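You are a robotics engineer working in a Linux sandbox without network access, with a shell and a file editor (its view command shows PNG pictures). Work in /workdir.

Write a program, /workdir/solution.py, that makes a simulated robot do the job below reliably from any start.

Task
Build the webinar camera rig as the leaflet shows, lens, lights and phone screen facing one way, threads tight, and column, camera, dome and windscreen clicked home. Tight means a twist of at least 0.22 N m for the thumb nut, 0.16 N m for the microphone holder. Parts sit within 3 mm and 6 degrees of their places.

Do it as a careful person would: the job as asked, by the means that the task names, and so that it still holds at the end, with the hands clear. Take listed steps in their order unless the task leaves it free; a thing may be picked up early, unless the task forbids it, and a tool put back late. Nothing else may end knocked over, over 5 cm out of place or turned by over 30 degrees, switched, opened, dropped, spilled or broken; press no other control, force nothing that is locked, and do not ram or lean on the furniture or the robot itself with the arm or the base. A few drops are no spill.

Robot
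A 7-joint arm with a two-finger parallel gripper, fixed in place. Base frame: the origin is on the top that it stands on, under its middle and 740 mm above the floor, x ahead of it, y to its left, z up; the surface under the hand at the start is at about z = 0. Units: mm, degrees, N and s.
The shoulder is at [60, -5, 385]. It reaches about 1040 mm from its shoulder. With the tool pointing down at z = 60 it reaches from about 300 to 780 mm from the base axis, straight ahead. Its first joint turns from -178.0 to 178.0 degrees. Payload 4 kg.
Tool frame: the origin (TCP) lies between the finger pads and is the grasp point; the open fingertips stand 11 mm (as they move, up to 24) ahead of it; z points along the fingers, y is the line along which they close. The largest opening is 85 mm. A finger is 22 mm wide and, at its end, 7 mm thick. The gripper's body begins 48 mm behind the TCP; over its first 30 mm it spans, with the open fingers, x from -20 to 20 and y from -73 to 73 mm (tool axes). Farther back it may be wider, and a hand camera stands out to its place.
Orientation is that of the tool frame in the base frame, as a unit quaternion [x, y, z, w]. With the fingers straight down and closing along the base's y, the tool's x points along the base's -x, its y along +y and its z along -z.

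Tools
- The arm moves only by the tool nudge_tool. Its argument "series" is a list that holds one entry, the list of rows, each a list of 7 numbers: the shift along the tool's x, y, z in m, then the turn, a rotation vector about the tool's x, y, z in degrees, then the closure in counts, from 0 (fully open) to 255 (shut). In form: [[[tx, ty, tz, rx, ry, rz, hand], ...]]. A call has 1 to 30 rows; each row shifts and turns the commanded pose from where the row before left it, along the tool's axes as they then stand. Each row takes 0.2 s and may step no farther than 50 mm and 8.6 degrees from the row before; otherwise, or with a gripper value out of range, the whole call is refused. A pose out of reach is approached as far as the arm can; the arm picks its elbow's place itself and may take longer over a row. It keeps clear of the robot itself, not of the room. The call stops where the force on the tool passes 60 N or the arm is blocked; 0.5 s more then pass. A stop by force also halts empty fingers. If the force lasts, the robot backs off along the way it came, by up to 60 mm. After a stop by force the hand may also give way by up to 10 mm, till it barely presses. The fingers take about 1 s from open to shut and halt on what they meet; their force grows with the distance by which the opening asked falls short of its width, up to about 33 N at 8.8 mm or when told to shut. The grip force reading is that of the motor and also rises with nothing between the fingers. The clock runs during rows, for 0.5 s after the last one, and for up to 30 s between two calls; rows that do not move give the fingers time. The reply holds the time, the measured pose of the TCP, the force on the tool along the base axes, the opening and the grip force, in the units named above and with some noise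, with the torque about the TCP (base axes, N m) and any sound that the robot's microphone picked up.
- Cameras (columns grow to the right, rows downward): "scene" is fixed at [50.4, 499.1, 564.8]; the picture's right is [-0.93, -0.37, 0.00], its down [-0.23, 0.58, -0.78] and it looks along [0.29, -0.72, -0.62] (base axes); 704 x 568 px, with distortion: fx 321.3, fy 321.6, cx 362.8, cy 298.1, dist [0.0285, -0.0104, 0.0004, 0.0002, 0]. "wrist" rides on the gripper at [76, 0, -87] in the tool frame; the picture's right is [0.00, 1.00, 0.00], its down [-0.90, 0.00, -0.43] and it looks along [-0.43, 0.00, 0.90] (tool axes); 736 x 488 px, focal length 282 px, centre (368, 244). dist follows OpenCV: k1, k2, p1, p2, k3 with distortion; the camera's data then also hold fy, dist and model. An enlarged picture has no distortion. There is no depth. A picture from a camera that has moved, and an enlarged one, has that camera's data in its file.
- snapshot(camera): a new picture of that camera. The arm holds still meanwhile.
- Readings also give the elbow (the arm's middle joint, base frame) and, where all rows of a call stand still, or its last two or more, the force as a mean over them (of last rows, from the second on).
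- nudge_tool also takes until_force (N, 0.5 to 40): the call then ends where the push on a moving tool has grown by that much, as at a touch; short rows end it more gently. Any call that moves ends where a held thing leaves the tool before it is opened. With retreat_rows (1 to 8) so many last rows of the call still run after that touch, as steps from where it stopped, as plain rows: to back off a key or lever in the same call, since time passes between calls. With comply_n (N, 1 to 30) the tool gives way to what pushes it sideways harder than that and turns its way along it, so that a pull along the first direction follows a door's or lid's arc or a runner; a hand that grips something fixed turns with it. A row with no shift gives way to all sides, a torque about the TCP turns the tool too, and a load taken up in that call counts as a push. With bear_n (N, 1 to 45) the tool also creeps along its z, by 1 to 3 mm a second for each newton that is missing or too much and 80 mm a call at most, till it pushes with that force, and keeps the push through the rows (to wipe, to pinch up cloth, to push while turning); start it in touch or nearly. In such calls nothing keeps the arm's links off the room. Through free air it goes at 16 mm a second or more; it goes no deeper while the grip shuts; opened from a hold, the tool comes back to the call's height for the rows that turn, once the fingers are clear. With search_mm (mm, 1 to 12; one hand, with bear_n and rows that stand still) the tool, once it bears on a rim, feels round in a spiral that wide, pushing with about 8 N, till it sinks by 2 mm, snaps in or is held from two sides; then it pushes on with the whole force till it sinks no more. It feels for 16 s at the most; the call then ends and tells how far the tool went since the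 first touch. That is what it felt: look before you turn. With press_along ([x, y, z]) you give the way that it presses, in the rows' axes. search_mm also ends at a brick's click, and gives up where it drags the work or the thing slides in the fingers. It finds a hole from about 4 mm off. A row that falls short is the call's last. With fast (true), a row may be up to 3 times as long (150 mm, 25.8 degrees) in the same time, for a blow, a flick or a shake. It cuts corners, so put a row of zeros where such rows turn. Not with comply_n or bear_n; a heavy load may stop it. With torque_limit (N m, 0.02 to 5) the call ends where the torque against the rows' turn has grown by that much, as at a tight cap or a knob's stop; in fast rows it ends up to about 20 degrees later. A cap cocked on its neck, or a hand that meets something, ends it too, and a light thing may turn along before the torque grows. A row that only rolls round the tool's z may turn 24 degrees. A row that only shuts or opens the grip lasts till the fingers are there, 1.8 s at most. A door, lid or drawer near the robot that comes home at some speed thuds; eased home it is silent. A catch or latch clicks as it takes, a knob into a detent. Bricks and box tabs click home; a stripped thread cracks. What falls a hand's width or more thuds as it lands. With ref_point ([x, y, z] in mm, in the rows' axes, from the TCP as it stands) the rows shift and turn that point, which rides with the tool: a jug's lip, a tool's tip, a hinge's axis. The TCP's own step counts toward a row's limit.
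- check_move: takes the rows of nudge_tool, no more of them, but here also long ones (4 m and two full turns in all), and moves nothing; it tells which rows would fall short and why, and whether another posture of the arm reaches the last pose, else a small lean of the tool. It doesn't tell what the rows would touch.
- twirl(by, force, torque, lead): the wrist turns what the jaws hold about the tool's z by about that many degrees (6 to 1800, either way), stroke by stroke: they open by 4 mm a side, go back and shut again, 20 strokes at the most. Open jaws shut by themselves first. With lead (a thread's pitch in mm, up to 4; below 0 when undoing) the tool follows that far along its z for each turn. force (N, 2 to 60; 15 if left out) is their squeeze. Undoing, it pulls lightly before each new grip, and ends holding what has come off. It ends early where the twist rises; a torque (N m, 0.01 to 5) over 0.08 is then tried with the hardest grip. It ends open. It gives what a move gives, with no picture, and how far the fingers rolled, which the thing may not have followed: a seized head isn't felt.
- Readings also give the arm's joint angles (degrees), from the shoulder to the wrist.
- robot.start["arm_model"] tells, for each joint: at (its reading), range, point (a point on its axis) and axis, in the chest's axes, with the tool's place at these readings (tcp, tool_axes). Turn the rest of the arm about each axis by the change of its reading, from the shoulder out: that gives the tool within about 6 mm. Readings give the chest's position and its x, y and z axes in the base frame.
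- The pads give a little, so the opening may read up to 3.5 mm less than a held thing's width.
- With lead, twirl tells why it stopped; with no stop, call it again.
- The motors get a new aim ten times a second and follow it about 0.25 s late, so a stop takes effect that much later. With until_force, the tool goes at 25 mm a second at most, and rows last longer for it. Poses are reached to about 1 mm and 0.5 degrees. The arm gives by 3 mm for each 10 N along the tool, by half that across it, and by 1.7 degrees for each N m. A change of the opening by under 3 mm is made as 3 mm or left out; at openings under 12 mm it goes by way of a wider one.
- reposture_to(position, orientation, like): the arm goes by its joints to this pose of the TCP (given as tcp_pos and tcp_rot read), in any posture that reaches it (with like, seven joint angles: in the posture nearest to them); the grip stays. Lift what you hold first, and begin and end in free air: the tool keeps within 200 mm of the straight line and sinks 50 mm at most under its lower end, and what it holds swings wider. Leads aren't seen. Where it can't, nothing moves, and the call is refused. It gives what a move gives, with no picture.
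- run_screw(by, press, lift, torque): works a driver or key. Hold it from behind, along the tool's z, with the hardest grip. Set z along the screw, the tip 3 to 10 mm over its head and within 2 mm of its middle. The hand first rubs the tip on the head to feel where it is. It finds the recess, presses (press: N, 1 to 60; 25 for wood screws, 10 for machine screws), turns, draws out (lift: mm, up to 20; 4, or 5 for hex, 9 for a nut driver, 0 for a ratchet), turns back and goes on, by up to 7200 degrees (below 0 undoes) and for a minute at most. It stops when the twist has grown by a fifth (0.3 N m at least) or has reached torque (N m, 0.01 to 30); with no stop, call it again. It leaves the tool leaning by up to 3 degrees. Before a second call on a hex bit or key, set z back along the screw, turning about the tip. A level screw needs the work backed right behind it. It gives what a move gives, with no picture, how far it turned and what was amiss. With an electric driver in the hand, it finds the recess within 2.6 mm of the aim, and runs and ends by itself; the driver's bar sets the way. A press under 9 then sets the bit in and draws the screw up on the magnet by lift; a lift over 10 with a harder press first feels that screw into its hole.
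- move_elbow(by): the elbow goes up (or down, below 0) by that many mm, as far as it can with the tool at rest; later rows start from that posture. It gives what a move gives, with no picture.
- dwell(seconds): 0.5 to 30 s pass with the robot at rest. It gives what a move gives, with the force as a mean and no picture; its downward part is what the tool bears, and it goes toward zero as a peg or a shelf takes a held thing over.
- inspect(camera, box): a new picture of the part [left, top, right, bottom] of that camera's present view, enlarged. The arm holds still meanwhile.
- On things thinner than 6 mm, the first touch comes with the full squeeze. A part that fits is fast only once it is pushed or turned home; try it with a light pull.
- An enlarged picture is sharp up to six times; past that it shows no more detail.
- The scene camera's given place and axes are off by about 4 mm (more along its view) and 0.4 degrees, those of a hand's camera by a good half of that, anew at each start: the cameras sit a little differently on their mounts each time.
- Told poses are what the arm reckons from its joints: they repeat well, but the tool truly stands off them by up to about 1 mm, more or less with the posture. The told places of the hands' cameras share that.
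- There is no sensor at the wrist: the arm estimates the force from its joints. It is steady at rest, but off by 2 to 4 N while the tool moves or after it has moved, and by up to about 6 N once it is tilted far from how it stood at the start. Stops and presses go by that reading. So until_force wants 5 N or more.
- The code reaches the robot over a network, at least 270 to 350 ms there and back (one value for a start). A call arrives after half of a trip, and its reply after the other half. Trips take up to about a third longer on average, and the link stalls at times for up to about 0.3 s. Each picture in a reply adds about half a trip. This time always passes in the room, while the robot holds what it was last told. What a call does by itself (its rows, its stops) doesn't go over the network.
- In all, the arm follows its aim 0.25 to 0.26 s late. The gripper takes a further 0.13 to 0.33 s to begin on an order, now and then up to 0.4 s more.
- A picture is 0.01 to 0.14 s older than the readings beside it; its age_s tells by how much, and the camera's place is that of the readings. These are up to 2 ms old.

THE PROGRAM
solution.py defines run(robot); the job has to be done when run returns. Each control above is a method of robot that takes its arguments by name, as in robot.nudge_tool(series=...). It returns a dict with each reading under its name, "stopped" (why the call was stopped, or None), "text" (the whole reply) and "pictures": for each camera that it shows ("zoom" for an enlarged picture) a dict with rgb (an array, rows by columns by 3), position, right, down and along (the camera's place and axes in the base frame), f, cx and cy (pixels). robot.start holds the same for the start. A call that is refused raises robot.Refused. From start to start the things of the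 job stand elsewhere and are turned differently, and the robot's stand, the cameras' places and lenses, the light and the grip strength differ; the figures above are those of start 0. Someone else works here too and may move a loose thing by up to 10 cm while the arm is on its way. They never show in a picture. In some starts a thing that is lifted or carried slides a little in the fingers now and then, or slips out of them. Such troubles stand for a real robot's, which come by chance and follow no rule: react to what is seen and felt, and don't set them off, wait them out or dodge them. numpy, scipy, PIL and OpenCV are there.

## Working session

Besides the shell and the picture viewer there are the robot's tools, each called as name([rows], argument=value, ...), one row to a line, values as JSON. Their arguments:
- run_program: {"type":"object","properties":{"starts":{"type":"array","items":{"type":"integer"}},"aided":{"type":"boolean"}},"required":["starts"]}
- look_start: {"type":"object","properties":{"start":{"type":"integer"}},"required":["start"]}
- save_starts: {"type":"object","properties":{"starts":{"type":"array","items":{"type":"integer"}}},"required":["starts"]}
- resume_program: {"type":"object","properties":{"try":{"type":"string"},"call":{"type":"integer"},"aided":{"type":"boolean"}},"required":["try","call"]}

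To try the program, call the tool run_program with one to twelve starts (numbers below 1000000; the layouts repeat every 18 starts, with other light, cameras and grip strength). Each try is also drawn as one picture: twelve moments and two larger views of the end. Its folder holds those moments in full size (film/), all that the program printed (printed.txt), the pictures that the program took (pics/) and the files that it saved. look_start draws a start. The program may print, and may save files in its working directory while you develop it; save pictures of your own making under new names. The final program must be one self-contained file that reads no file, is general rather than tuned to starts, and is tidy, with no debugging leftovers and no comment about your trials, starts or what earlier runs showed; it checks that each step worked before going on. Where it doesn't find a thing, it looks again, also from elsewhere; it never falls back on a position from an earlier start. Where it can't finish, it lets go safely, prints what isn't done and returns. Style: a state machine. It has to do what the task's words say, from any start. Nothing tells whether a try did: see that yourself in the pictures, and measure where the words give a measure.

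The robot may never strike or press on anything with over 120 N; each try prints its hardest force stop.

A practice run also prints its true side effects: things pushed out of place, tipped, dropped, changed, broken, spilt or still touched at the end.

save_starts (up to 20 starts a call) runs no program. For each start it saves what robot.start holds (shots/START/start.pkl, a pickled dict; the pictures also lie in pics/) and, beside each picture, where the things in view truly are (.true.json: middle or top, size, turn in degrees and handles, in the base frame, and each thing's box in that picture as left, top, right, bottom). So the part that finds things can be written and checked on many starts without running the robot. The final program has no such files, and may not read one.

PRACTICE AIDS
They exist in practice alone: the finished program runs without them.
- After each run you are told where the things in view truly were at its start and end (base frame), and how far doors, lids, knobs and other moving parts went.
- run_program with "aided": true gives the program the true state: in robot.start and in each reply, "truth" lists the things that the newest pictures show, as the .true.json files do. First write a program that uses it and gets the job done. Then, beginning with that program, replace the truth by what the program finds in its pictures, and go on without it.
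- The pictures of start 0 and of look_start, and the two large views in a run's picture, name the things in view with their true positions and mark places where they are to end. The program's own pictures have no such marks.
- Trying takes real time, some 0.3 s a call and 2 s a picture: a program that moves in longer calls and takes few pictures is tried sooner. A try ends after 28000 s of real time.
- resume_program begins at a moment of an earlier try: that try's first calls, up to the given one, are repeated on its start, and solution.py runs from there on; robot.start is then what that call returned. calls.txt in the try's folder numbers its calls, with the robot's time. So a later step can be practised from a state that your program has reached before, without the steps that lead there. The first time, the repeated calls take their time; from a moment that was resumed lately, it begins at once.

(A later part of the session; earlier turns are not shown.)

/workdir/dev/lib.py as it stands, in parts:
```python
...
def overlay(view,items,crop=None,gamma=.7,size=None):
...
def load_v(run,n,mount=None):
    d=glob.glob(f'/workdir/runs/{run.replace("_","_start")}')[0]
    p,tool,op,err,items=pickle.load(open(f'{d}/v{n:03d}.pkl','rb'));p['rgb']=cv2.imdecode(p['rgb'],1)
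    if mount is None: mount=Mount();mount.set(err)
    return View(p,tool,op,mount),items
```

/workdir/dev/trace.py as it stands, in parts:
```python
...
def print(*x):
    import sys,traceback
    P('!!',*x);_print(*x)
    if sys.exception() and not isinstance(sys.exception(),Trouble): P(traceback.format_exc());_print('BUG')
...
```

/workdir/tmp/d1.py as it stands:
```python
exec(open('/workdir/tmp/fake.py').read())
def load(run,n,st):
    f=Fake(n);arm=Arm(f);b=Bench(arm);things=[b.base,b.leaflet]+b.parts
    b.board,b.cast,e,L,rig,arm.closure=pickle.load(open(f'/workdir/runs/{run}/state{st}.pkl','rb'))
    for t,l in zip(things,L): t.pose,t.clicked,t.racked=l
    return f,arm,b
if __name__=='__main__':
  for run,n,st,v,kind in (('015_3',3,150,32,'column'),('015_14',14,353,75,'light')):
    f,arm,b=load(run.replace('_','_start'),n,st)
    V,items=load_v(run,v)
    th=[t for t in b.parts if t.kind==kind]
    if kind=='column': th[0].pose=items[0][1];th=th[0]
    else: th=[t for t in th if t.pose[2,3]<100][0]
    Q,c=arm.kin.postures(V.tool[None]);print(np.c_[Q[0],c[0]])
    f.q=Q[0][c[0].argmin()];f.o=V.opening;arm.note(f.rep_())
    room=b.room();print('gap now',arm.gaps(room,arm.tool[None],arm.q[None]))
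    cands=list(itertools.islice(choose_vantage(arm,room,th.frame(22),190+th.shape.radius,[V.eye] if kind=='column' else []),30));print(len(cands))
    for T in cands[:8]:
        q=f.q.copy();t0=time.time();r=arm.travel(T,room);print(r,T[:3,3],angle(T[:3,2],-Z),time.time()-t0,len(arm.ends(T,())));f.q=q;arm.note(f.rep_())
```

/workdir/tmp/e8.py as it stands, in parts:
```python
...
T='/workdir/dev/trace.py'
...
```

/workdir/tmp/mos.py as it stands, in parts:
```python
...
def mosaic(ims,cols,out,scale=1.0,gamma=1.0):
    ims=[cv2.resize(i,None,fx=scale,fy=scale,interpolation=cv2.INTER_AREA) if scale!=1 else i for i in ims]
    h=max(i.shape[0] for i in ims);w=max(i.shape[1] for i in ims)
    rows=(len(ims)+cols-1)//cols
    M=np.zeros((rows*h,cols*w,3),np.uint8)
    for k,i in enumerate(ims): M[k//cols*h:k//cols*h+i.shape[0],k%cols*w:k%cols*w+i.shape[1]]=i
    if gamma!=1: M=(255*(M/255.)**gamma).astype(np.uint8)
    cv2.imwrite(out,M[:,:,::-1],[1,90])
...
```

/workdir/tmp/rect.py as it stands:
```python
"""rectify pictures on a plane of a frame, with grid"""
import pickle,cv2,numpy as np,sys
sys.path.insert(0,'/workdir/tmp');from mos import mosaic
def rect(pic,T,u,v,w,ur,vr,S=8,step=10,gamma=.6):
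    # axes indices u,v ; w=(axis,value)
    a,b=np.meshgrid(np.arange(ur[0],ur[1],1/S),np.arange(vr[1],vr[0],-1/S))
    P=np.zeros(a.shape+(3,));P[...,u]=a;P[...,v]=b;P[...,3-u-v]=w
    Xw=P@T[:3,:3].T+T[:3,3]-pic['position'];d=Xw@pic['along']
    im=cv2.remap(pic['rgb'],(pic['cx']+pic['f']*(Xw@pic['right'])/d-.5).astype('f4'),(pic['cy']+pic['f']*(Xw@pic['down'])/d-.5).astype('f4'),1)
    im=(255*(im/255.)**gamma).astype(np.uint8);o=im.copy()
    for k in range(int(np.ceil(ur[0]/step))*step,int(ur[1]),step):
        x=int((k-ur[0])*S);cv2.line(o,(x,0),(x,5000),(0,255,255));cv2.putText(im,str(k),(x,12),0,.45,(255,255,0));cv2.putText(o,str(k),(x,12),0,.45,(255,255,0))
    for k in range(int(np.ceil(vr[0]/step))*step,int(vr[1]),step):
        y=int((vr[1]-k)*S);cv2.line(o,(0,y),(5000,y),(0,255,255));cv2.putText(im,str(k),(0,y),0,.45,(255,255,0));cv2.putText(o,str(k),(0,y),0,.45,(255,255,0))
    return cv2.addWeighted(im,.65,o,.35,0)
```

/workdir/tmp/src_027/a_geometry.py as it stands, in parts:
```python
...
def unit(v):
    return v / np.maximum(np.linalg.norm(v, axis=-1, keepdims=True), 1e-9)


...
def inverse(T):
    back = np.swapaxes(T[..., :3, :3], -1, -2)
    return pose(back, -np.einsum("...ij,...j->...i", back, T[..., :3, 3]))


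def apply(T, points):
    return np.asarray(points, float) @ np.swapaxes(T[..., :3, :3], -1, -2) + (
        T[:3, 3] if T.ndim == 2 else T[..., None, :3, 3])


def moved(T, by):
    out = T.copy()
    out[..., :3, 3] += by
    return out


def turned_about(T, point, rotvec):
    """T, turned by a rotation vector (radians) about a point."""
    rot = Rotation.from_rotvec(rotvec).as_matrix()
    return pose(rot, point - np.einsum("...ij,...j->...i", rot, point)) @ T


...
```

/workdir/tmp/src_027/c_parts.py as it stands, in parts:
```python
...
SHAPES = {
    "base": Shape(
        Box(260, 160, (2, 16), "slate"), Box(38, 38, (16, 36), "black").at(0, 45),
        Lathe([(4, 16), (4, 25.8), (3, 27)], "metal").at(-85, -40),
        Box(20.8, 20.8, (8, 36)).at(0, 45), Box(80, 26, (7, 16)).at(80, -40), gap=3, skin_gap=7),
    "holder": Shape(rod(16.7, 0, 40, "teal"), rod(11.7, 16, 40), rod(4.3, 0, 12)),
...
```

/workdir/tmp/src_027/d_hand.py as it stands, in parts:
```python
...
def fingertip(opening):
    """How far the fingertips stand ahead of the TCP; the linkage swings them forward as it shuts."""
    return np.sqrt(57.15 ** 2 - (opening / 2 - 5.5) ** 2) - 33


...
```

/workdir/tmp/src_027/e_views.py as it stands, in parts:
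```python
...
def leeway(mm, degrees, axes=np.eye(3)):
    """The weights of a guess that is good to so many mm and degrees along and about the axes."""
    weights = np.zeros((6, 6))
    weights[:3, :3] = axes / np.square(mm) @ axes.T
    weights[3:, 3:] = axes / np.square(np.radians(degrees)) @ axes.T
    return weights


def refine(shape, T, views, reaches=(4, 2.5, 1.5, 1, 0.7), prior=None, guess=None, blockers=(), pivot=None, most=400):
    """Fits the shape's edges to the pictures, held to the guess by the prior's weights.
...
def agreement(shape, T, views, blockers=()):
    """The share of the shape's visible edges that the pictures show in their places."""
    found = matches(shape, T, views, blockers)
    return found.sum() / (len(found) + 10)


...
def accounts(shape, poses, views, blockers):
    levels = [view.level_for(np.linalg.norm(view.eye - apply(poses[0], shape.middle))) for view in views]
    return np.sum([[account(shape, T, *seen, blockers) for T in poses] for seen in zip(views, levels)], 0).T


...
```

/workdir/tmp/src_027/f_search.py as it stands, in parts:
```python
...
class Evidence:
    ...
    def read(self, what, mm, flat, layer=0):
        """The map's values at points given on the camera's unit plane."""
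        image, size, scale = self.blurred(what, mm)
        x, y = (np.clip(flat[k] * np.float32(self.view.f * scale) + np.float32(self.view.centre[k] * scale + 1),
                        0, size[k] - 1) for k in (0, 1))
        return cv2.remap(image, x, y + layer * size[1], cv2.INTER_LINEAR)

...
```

View /workdir/tmp/a.jpg

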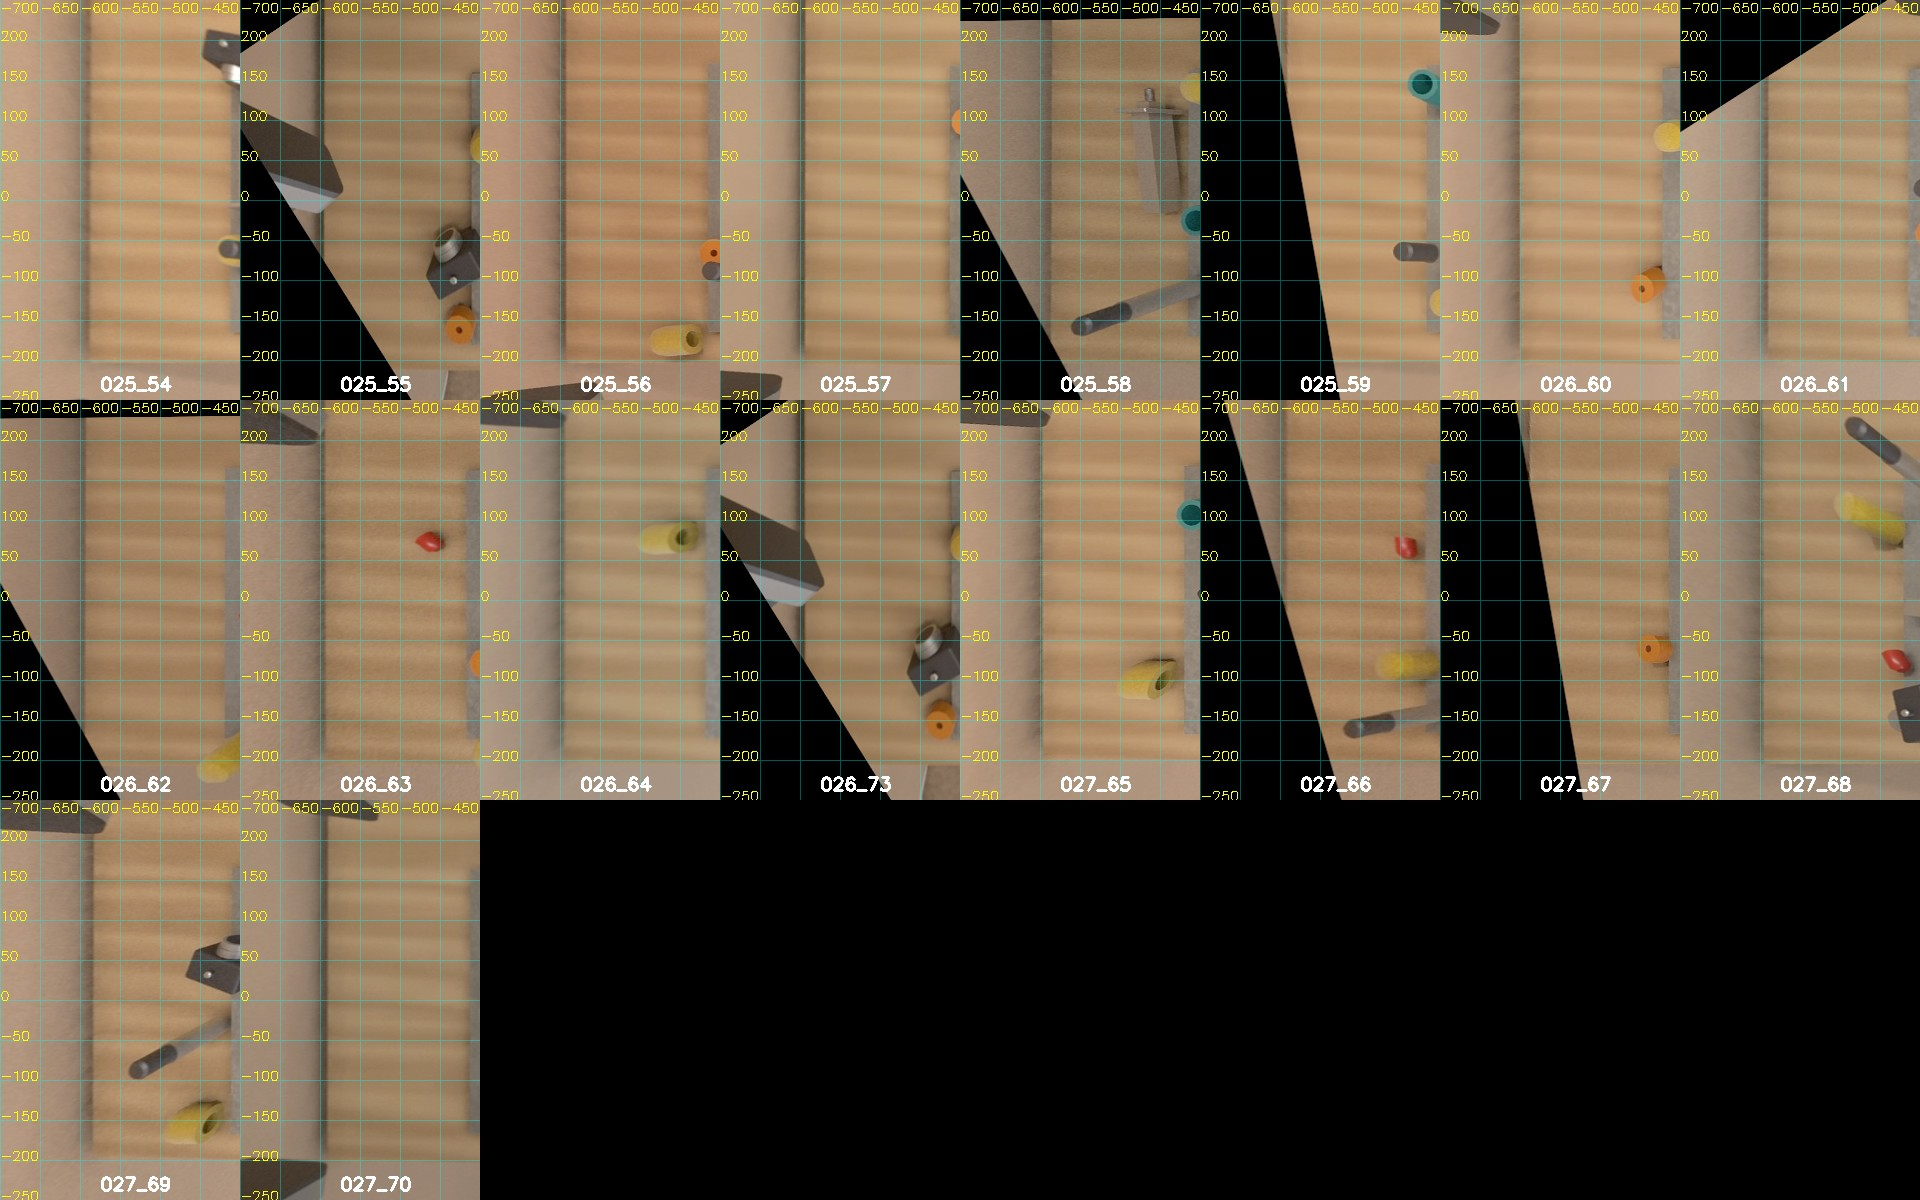

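```bash
cd /workdir && ls tmp/h*.py; cat tmp/h4.py; cat > tmp/y3.py <<'E'
__name__='x';exec(open('/workdir/tmp/d1.py').read())
run='027_66'
V,items=load_v(run,103);true=inverse(V.tool)@items[0][1]
V,items=load_v(run,104);false=inverse(V.tool)@items[0][1]
sh=SHAPES['light'];ims=[]
for v in range(103,116):
    V,items=load_v(run,v);bl=[(SHAPES[k],T) for k,T in items[1:]]
    ax=V.tool[:3,:3]
    P=[refine(sh,V.tool@h,[V],(1.5,1,.7),leeway([.5,.4,.5],1,ax),None,bl) for h in (true,false)]
    m,l=accounts(sh,P,[V],bl)
    print(v,m.round(1),l.round(),[round(agreement(sh,T,[V],bl),2) for T in P],'gain',round((m[1]-m[0])/(l[0]+10),2))
    if v in (104,109): ims+= [overlay(V,[(sh,T)],1.2,size=640) for T in P]
mosaic(ims,2,'/workdir/tmp/a.jpg')
E
OMP_NUM_THREADS=1 timeout 200 python3 tmp/y3.py
```

```text
tmp/h0.py
tmp/h1.py
tmp/h2.py
tmp/h3.py
tmp/h4.py
exec(open('/workdir/tmp/h0.py').read())
ims=[];W=int(sys.argv[1]);C=int(sys.argv[2]);R=os.environ.get('R','017')
for a in sys.argv[3:]:
    r,h=a.split(':');v,it=load_v(R+'_'+r,int(h));k,T=it[0];sh=SHAPES[k]
    im=overlay(v,[(sh,T)],crop=1.15,gamma=.55,size=W) if not os.environ.get('RAW') else None
    if im is None:
        uv=v.project(apply(T,sh.edge))[0]; c=(uv.max(0)+uv.min(0))/2; r=max(10,min(400,(uv.max(0)-uv.min(0)).max()/2*1.15));s=W/(2*r);o=c-r
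        im=cv2.warpAffine((255*(v.rgb/255.)**.5).astype(np.uint8),np.array([[s,0,-o[0]*s],[0,s,-o[1]*s]]),(W,W),flags=cv2.INTER_CUBIC)
    cv2.putText(im,a,(3,14),0,.5,(255,255,0));ims.append(im)
mosaic(ims,C,'/workdir/tmp/a.jpg')
103 [152.2  61.6] [249. 276.] [np.float64(0.82), np.float64(0.53)] gain -0.35
104 [ 52.3 205.4] [245. 276.] [np.float64(0.59), np.float64(0.8)] gain 0.6
105 [  6.7 146.8] [249. 277.] [np.float64(0.51), np.float64(0.71)] gain 0.54
106 [-24.7 160.5] [247. 276.] [np.float64(0.5), np.float64(0.74)] gain 0.72
107 [ 64.6 148.7] [247. 274.] [np.float64(0.6), np.float64(0.71)] gain 0.33
108 [ 17.4 143.6] [245. 274.] [np.float64(0.61), np.float64(0.79)] gain 0.49
109 [ 91.9 197.8] [245. 276.] [np.float64(0.53), np.float64(0.78)] gain 0.42
110 [ 64.7 152.5] [245. 278.] [np.float64(0.67), np.float64(0.74)] gain 0.34
111 [ 54.9 181.3] [245. 277.] [np.float64(0.61), np.float64(0.78)] gain 0.5
112 [ 35.4 150. ] [248. 278.] [np.float64(0.61), np.float64(0.73)] gain 0.45
113 [ 95.3 207.6] [245. 275.] [np.float64(0.58), np.float64(0.79)] gain 0.44
114 [ 60.3 171.6] [245. 276.] [np.float64(0.6), np.float64(0.79)] gain 0.44
115 [ 31.9 146.4] [245. 276.] [np.float64(0.61), np.float64(0.77)] gain 0.45
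```

View /workdir/tmp/a.jpg

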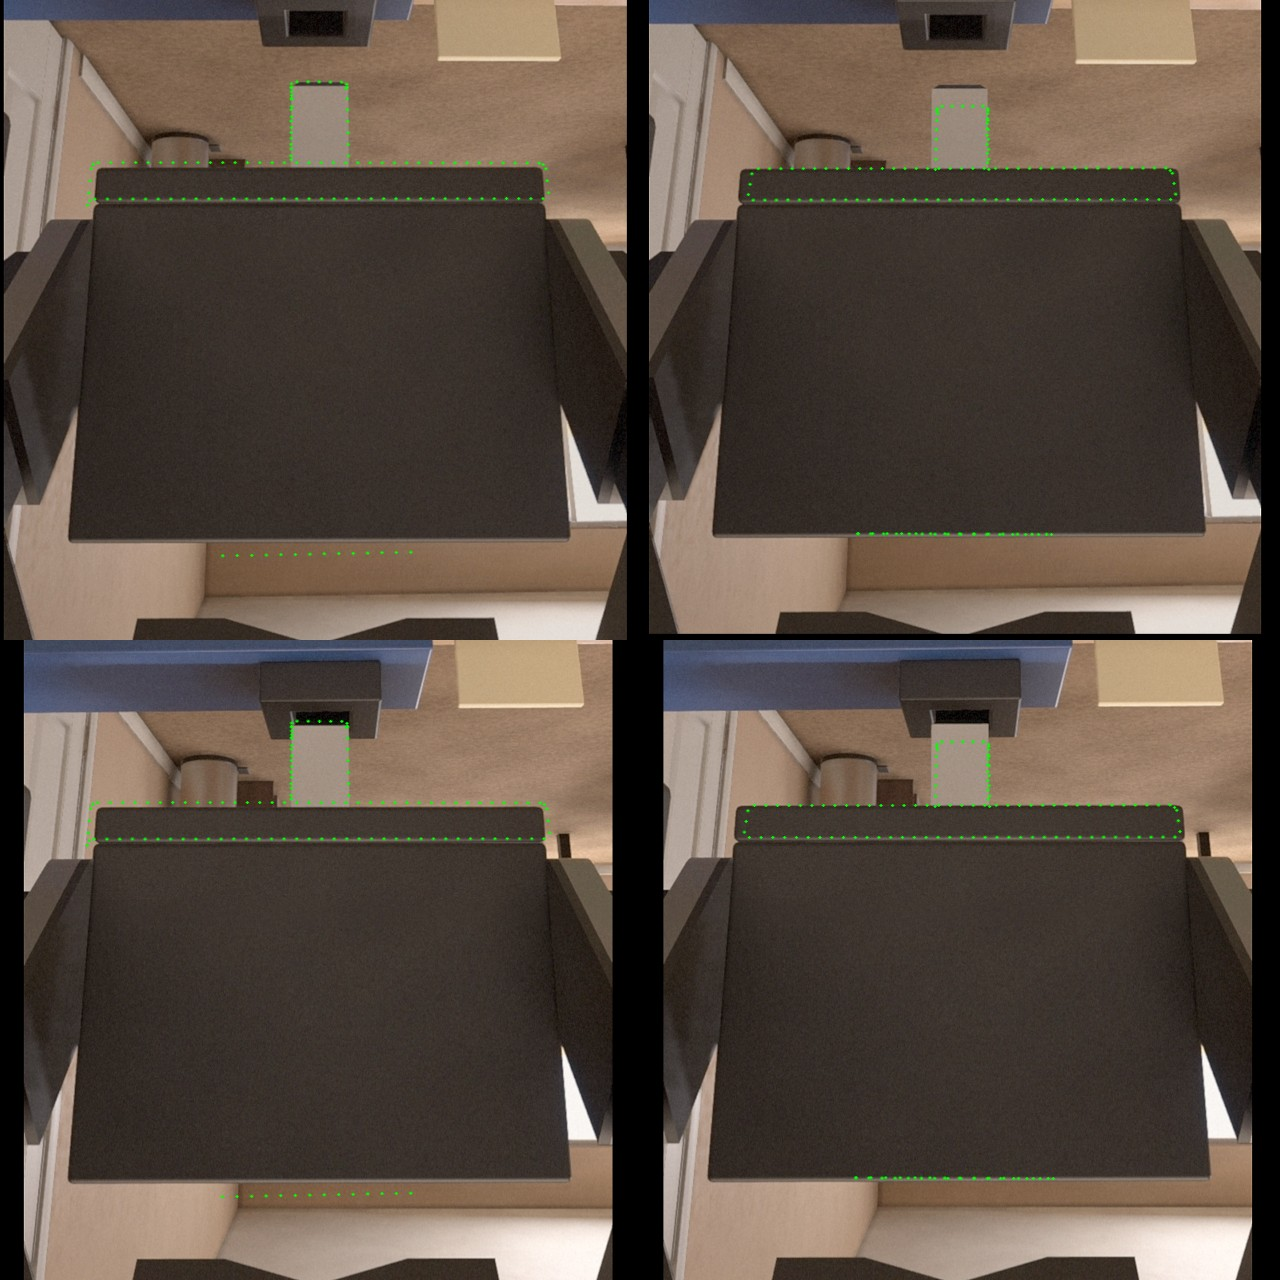

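```bash
cd /workdir && cat tmp/h0.py; cat tmp/h1.py | head -40; cat > tmp/y3.py <<'E'
__name__='x';exec(open('/workdir/tmp/d1.py').read())
run='027_66'
V,items=load_v(run,103);first=inverse(V.tool)@items[0][1]
V,items=load_v(run,108);true=inverse(V.tool)@items[0][1]
sh=SHAPES['light'];ims=[]
def dd(A,B): 
    c=sh.middle;return f"{apply(B,c)-apply(A,c)} {Rotation.from_matrix(B[:3,:3]@A[:3,:3].T).as_rotvec(degrees=True)}"
print('first',apply(first,sh.middle),'true',dd(first,true))
for v in (104,109):
    V,items=load_v(run,v);bl=[(SHAPES[k],T) for k,T in items[1:]]
    axes=V.tool[:3,:3];T=V.tool@first
    pads, closing = apply(V.tool, 10 * Z), axes[:, 1]
    down = unit(closing * closing[2] - Z + 0.05 * axes[:, 2]);print('down',axes.T@down)
    pivot, free = apply(inverse(T), pads), leeway([2, 0.4, 2], [1.5, 5, 1.5], axes)
    starts = [moved(T, mm * down) for mm in (0, 3.5, 7, 11, 16, -3.5)]
    starts += [turned_about(T, pads, np.radians(degrees) * closing) for degrees in (6, -6, 14, -14)]+[V.tool@true]
    fits=[refine(sh,S,[V],(3.5,2.5,1.5,1),free,None,bl,pivot,150) for S in starts]+[V.tool@true]
    m,l=accounts(sh,fits,[V],bl)
    for F,a in zip(fits,m): print(v,dd(first,inverse(V.tool)@F),round(a),round(agreement(sh,F,[V],bl),2))
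E
OMP_NUM_THREADS=1 timeout 200 python3 tmp/y3.py
```

```text
exec(open('/workdir/dev/lib.py').read())
import os
from scipy.spatial import cKDTree
def sequences(run):
    d=f'/workdir/runs/{run.replace("_","_start")}';names=sorted(os.path.basename(f)[1:-4] for f in glob.glob(d+'/v*.jpg'));seqs=[]
    for nm in names:
        n,what,kind=nm.split('_');n=int(n)
        if what=='conf': seqs.append([run,kind,n,[]])
        elif what=='held': seqs[-1][3].append(n)
    return [s for s in seqs if s[3]]
def first_prior(run,kind,c,h):
    vc,ic=load_v(run,c);vh,ih=load_v(run,h)
    T=ic[0][1];lift=30
    if kind in('diffuser','phone') and np.linalg.norm(T[2,3]-8)<3 and T[2,2]>.99:
        top=apply(T,SHAPES[kind].high*Z);yaw=np.degrees(np.arctan2(T[1,0],T[0,0]));T=shift(top[0],top[1],8)@turn(Z,yaw)
    held=inverse(moved(vh.tool,-lift*Z))@T
    ax=held[1,:3];k=np.abs(ax).argmax()
    if not SHAPES[kind].round and abs(ax[k])>.99:
        c=apply(held,SHAPES[kind].middle);held=turned_about(held,c,swing(held[:3,k]*np.sign(ax[k]),Y))
    held=moved(held,(apply(ih and inverse(vh.tool)@ih[0][1],SHAPES[kind].middle)-apply(held,SHAPES[kind].middle))*Y)
    return held
def dd(A,B,c):
    A,B=A@shift(*c),B@shift(*c)
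    return np.r_[(B-A)[:3,3],Rotation.from_matrix(B[:3,:3]@A[:3,:3].T).as_rotvec(degrees=True)]
RUNS=['017_%d'%s for s in range(36,42)]
exec(open('/workdir/tmp/h0.py').read())
for r in RUNS:
    S=sequences(r);print(r,[(s[1][:4],s[2],len(s[3])) for s in S])
first [-3.95 -0.08 12.52] true [-3.31  0.34  4.21] [-1.63  1.51 -1.13]
down [0.69 0.   0.73]
104 [-1.93  0.1   3.02] [0.46 4.27 0.24] 142 0.77
104 [3.19 0.17 0.32] [ -1.09 -17.7   -0.78] -59 0.54
104 [ 3.11 -0.03  6.28] [1.35 6.31 0.86] -66 0.53
104 [6.61 0.16 8.42] [ 2.83 -5.13  1.5 ] -240 0.37
104 [10.7  -0.06 12.59] [-0.84  2.44 -1.7 ] -279 0.33
104 [-1.25  0.13  0.31] [ 1.6  -0.52  0.85] 94 0.78
104 [-1.93  0.1   3.14] [-0.5   4.67 -0.38] 148 0.78
104 [-1.84  0.06  2.72] [1.65 3.88 1.04] 122 0.78
104 [0.22 0.02 1.84] [-0.37 11.88 -0.01] 94 0.79
104 [-2.78 -0.11  1.4 ] [  1.03 -11.42   0.24] 184 0.74
104 [-3.35  0.29  4.32] [-1.72  1.8  -1.14] 164 0.86
104 [-3.31  0.34  4.21] [-1.63  1.51 -1.13] 167 0.86
down [0.71 0.   0.71]
109 [-1.79 -0.03  2.68] [1.58 4.08 1.21] 120 0.78
109 [2.98 0.1  0.81] [  1.42 -17.54   0.2 ] -61 0.55
109 [ 4.34 -0.05  5.86] [ 1.12 11.06  0.97] -80 0.51
109 [ 8.49 -0.17  9.18] [1.07 8.72 0.91] -253 0.3
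109 [11.58 -1.08 11.17] [ 0.25  2.45 -0.56] -224 0.47
109 [-0.19  0.12 -2.28] [ 0.95 -2.4   0.55] 43 0.83
109 [-0.49  0.09  2.28] [-1.46  9.31 -0.66] 136 0.78
109 [-1.82 -0.02  2.65] [1.53 3.81 1.17] 117 0.78
109 [0.95 0.06 1.19] [-0.26 14.26 -0.02] 98 0.75
109 [-1.98  0.03  2.63] [-0.25  2.89 -0.03] 116 0.78
109 [-3.33  0.23  4.3 ] [-1.9   1.95 -1.13] 156 0.86
109 [-3.31  0.34  4.21] [-1.63  1.51 -1.13] 160 0.85
```

```bash
cd /workdir && cat > tmp/y4.py <<'E'
__name__='x';exec(open('/workdir/tmp/d1.py').read())
import os
want=[74,66,58,56,40,33,24,20];got={}
for f in sorted(glob.glob('/workdir/runs/027_start6[5-8]/v*_held_*.jpg')):
    n=int(os.path.basename(f)[1:4]);run=f.split('/')[-2].replace('_start','_')
    p,tool,op,err,items=pickle.load(open(f.rsplit('/',1)[0]+f'/v{n:03d}.pkl','rb'))
    for w in want:
        if abs(op-w)<1.6 and len(items)==1 and (w not in got or p['f']<got[w][0]): got[w]=(p['f'],run,n)
ims=[]
for w,(_,run,n) in sorted(got.items()):
    V,items=load_v(run,n);im=(255*(V.rgb/255.)**.55).astype(np.uint8).copy()
    cs=cv2.findContours(np.uint8(V.free<.5),cv2.RETR_LIST,cv2.CHAIN_APPROX_NONE)[0];cv2.drawContours(im,cs,-1,(0,255,0),1)
    cv2.putText(im,f'{w} {run} {n}',(3,14),0,.5,(255,255,0));ims.append(cv2.resize(im,(640,424)))
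mosaic(ims,3,'/workdir/tmp/a.jpg')
E
OMP_NUM_THREADS=1 timeout 200 python3 tmp/y4.py; cat src/b_solids.py | head -70
```

```text
# ------------------------------------------------------------------ solids
# A shape is made of boxes and turned bodies; those without paint are holes.

class Box:
    def __init__(self, x, y, z, paint=None):
        spans = [(-s / 2, s / 2) if np.isscalar(s) else s for s in (x, y, z)]
        self.low, self.high = np.array(spans, float).T
        self.paint = paint

    def at(self, x=0, y=0):
        low, high = self.low + (x, y, 0), self.high + (x, y, 0)
        return Box(*zip(low, high), self.paint)

    def corners(self, margin=0.0):
        return (self.low + self.high) / 2 + ((self.high - self.low) / 2 + margin) * CORNERS

    def inside(self, p):
        return np.all((p > self.low) & (p < self.high), -1)

    def planes(self):
        return np.vstack([np.eye(3), -np.eye(3)]), np.r_[self.high, -self.low]

    def edges(self, gap):
        """Runs of edge points: place, tangent, and the two facets' normals if the edge is smooth."""
        for k in range(3):
            i, j = (k + 1) % 3, (k + 2) % 3
            for a, b in itertools.product((self.low, self.high), repeat=2):
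                along = spread(self.low[k], self.high[k], gap, 2)
                points = np.outer(along, np.eye(3)[k])
                points[:, i], points[:, j] = a[i], b[j]
                yield points, np.eye(3)[k], np.zeros(3), np.zeros(3)

    def skin(self, gap):
        for k in range(3):
            for side, sign in ((self.low, -1), (self.high, 1)):
                axes = [[side[k]] if i == k else spread(self.low[i], self.high[i], gap) for i in range(3)]
                yield np.array(list(itertools.product(*axes))), sign * np.eye(3)[k]


class RoundedBox(Box):
    ARC = np.radians(np.arange(0, 91, 15))

    def __init__(self, x, y, z, radius, paint):
        super().__init__(x, y, z, paint)
        self.radius, self.core = radius, Box(*zip(self.low + radius, self.high - radius))

    def inside(self, p):
        return np.linalg.norm(p - np.clip(p, self.core.low, self.core.high), axis=-1) < self.radius

    def planes(self):
        normals = unit(np.array([n for n in itertools.product((-1, 0, 1), repeat=3) if any(n)]))
        return normals, np.max(normals @ self.core.corners().T, 1) + self.radius - 0.2 * (np.abs(normals).max(1) < 1)

    def edges(self, gap):
        """The lines along each rounding that may be its outline, and its crest."""
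        for points, tangent, _, _ in self.core.edges(gap):
            sides = np.diag(np.sign(points[0] - (self.low + self.high) / 2))[tangent == 0]
            for phi in self.ARC:
                facet = phi + self.ARC[1] * np.array([-0.5, 0, 0.5])
                left, out, right = np.column_stack([np.cos(facet), np.sin(facet)]) @ sides
                yield points + self.radius * out, tangent, left, right
            yield points + self.radius * unit(sides.sum(0)), tangent, sides[0], -sides[1]


class Lathe:
    FACETS = 40

    def __init__(self, profile, paint=None, place=None):
        self.radii, self.heights = np.array(profile, float).T
        self.paint = paint
```

View /workdir/tmp/a.jpg

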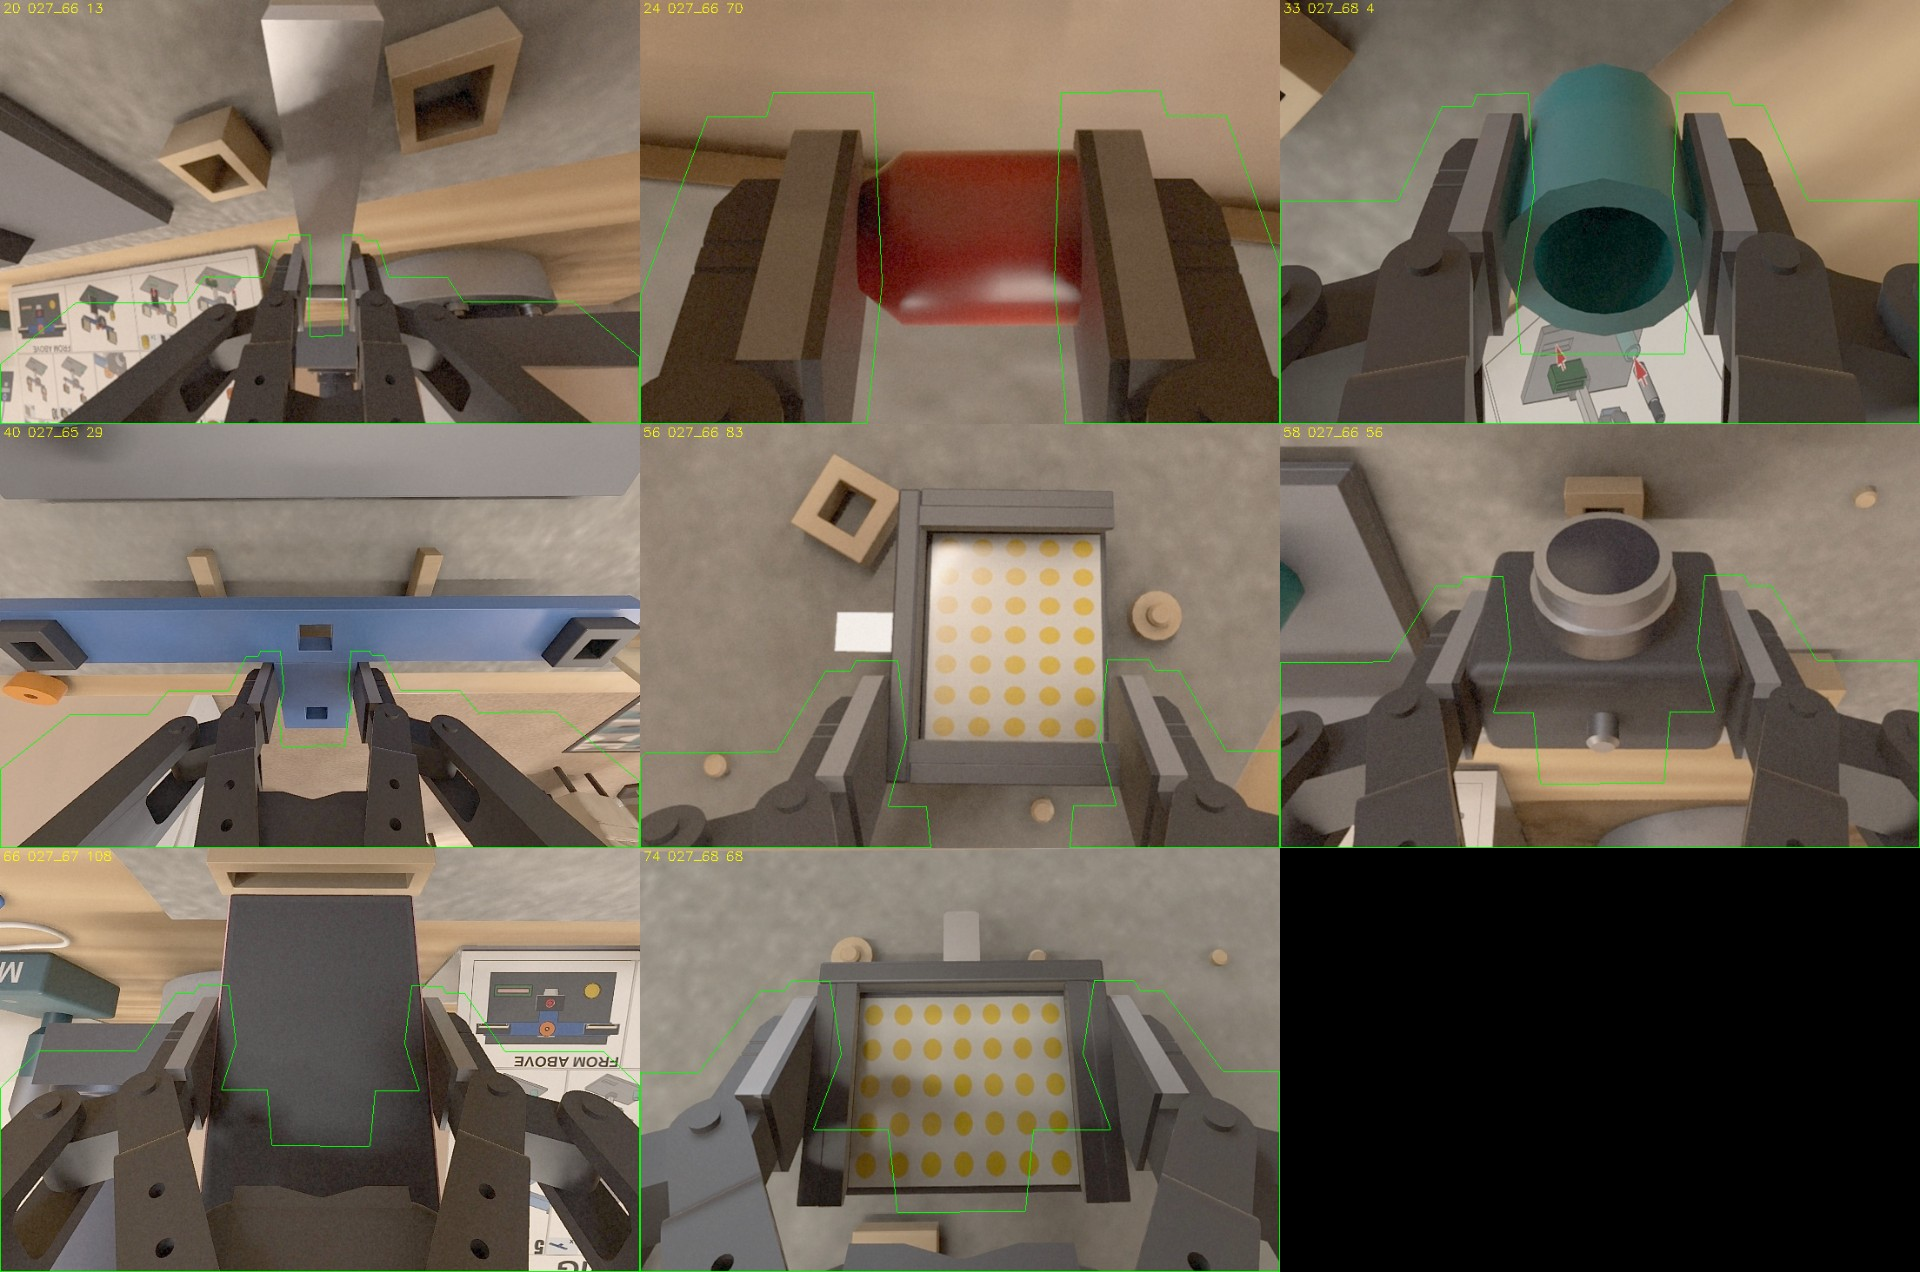

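```bash
cd /workdir && cat > tmp/y5.py <<'E'
__name__='x';exec(open('/workdir/tmp/d1.py').read())
from rect import rect
ims=[]
for run,n in (('027_66',13),('027_65',29),('027_66',56),('027_67',108),('027_68',68),('027_66',1)):
    V,items=load_v(run,n);c=V.camera
    p=dict(rgb=V.rgb,position=c[:3,3],right=c[:3,0],down=c[:3,1],along=c[:3,2],f=V.f,cx=V.centre[0]+.5,cy=V.centre[1]+.5)
    im=rect(p,V.tool,1,2,19.5,(-60,60),(-80,-10),S=5.3,step=10,gamma=.5)
    cv2.putText(im,f'{V.opening} tip {fingertip(V.opening):.1f}',(230,40),0,.6,(255,255,255),2);ims.append(im)
mosaic(ims,3,'/workdir/tmp/a.jpg')
E
OMP_NUM_THREADS=1 timeout 200 python3 tmp/y5.py
```

```text
(no output)
```

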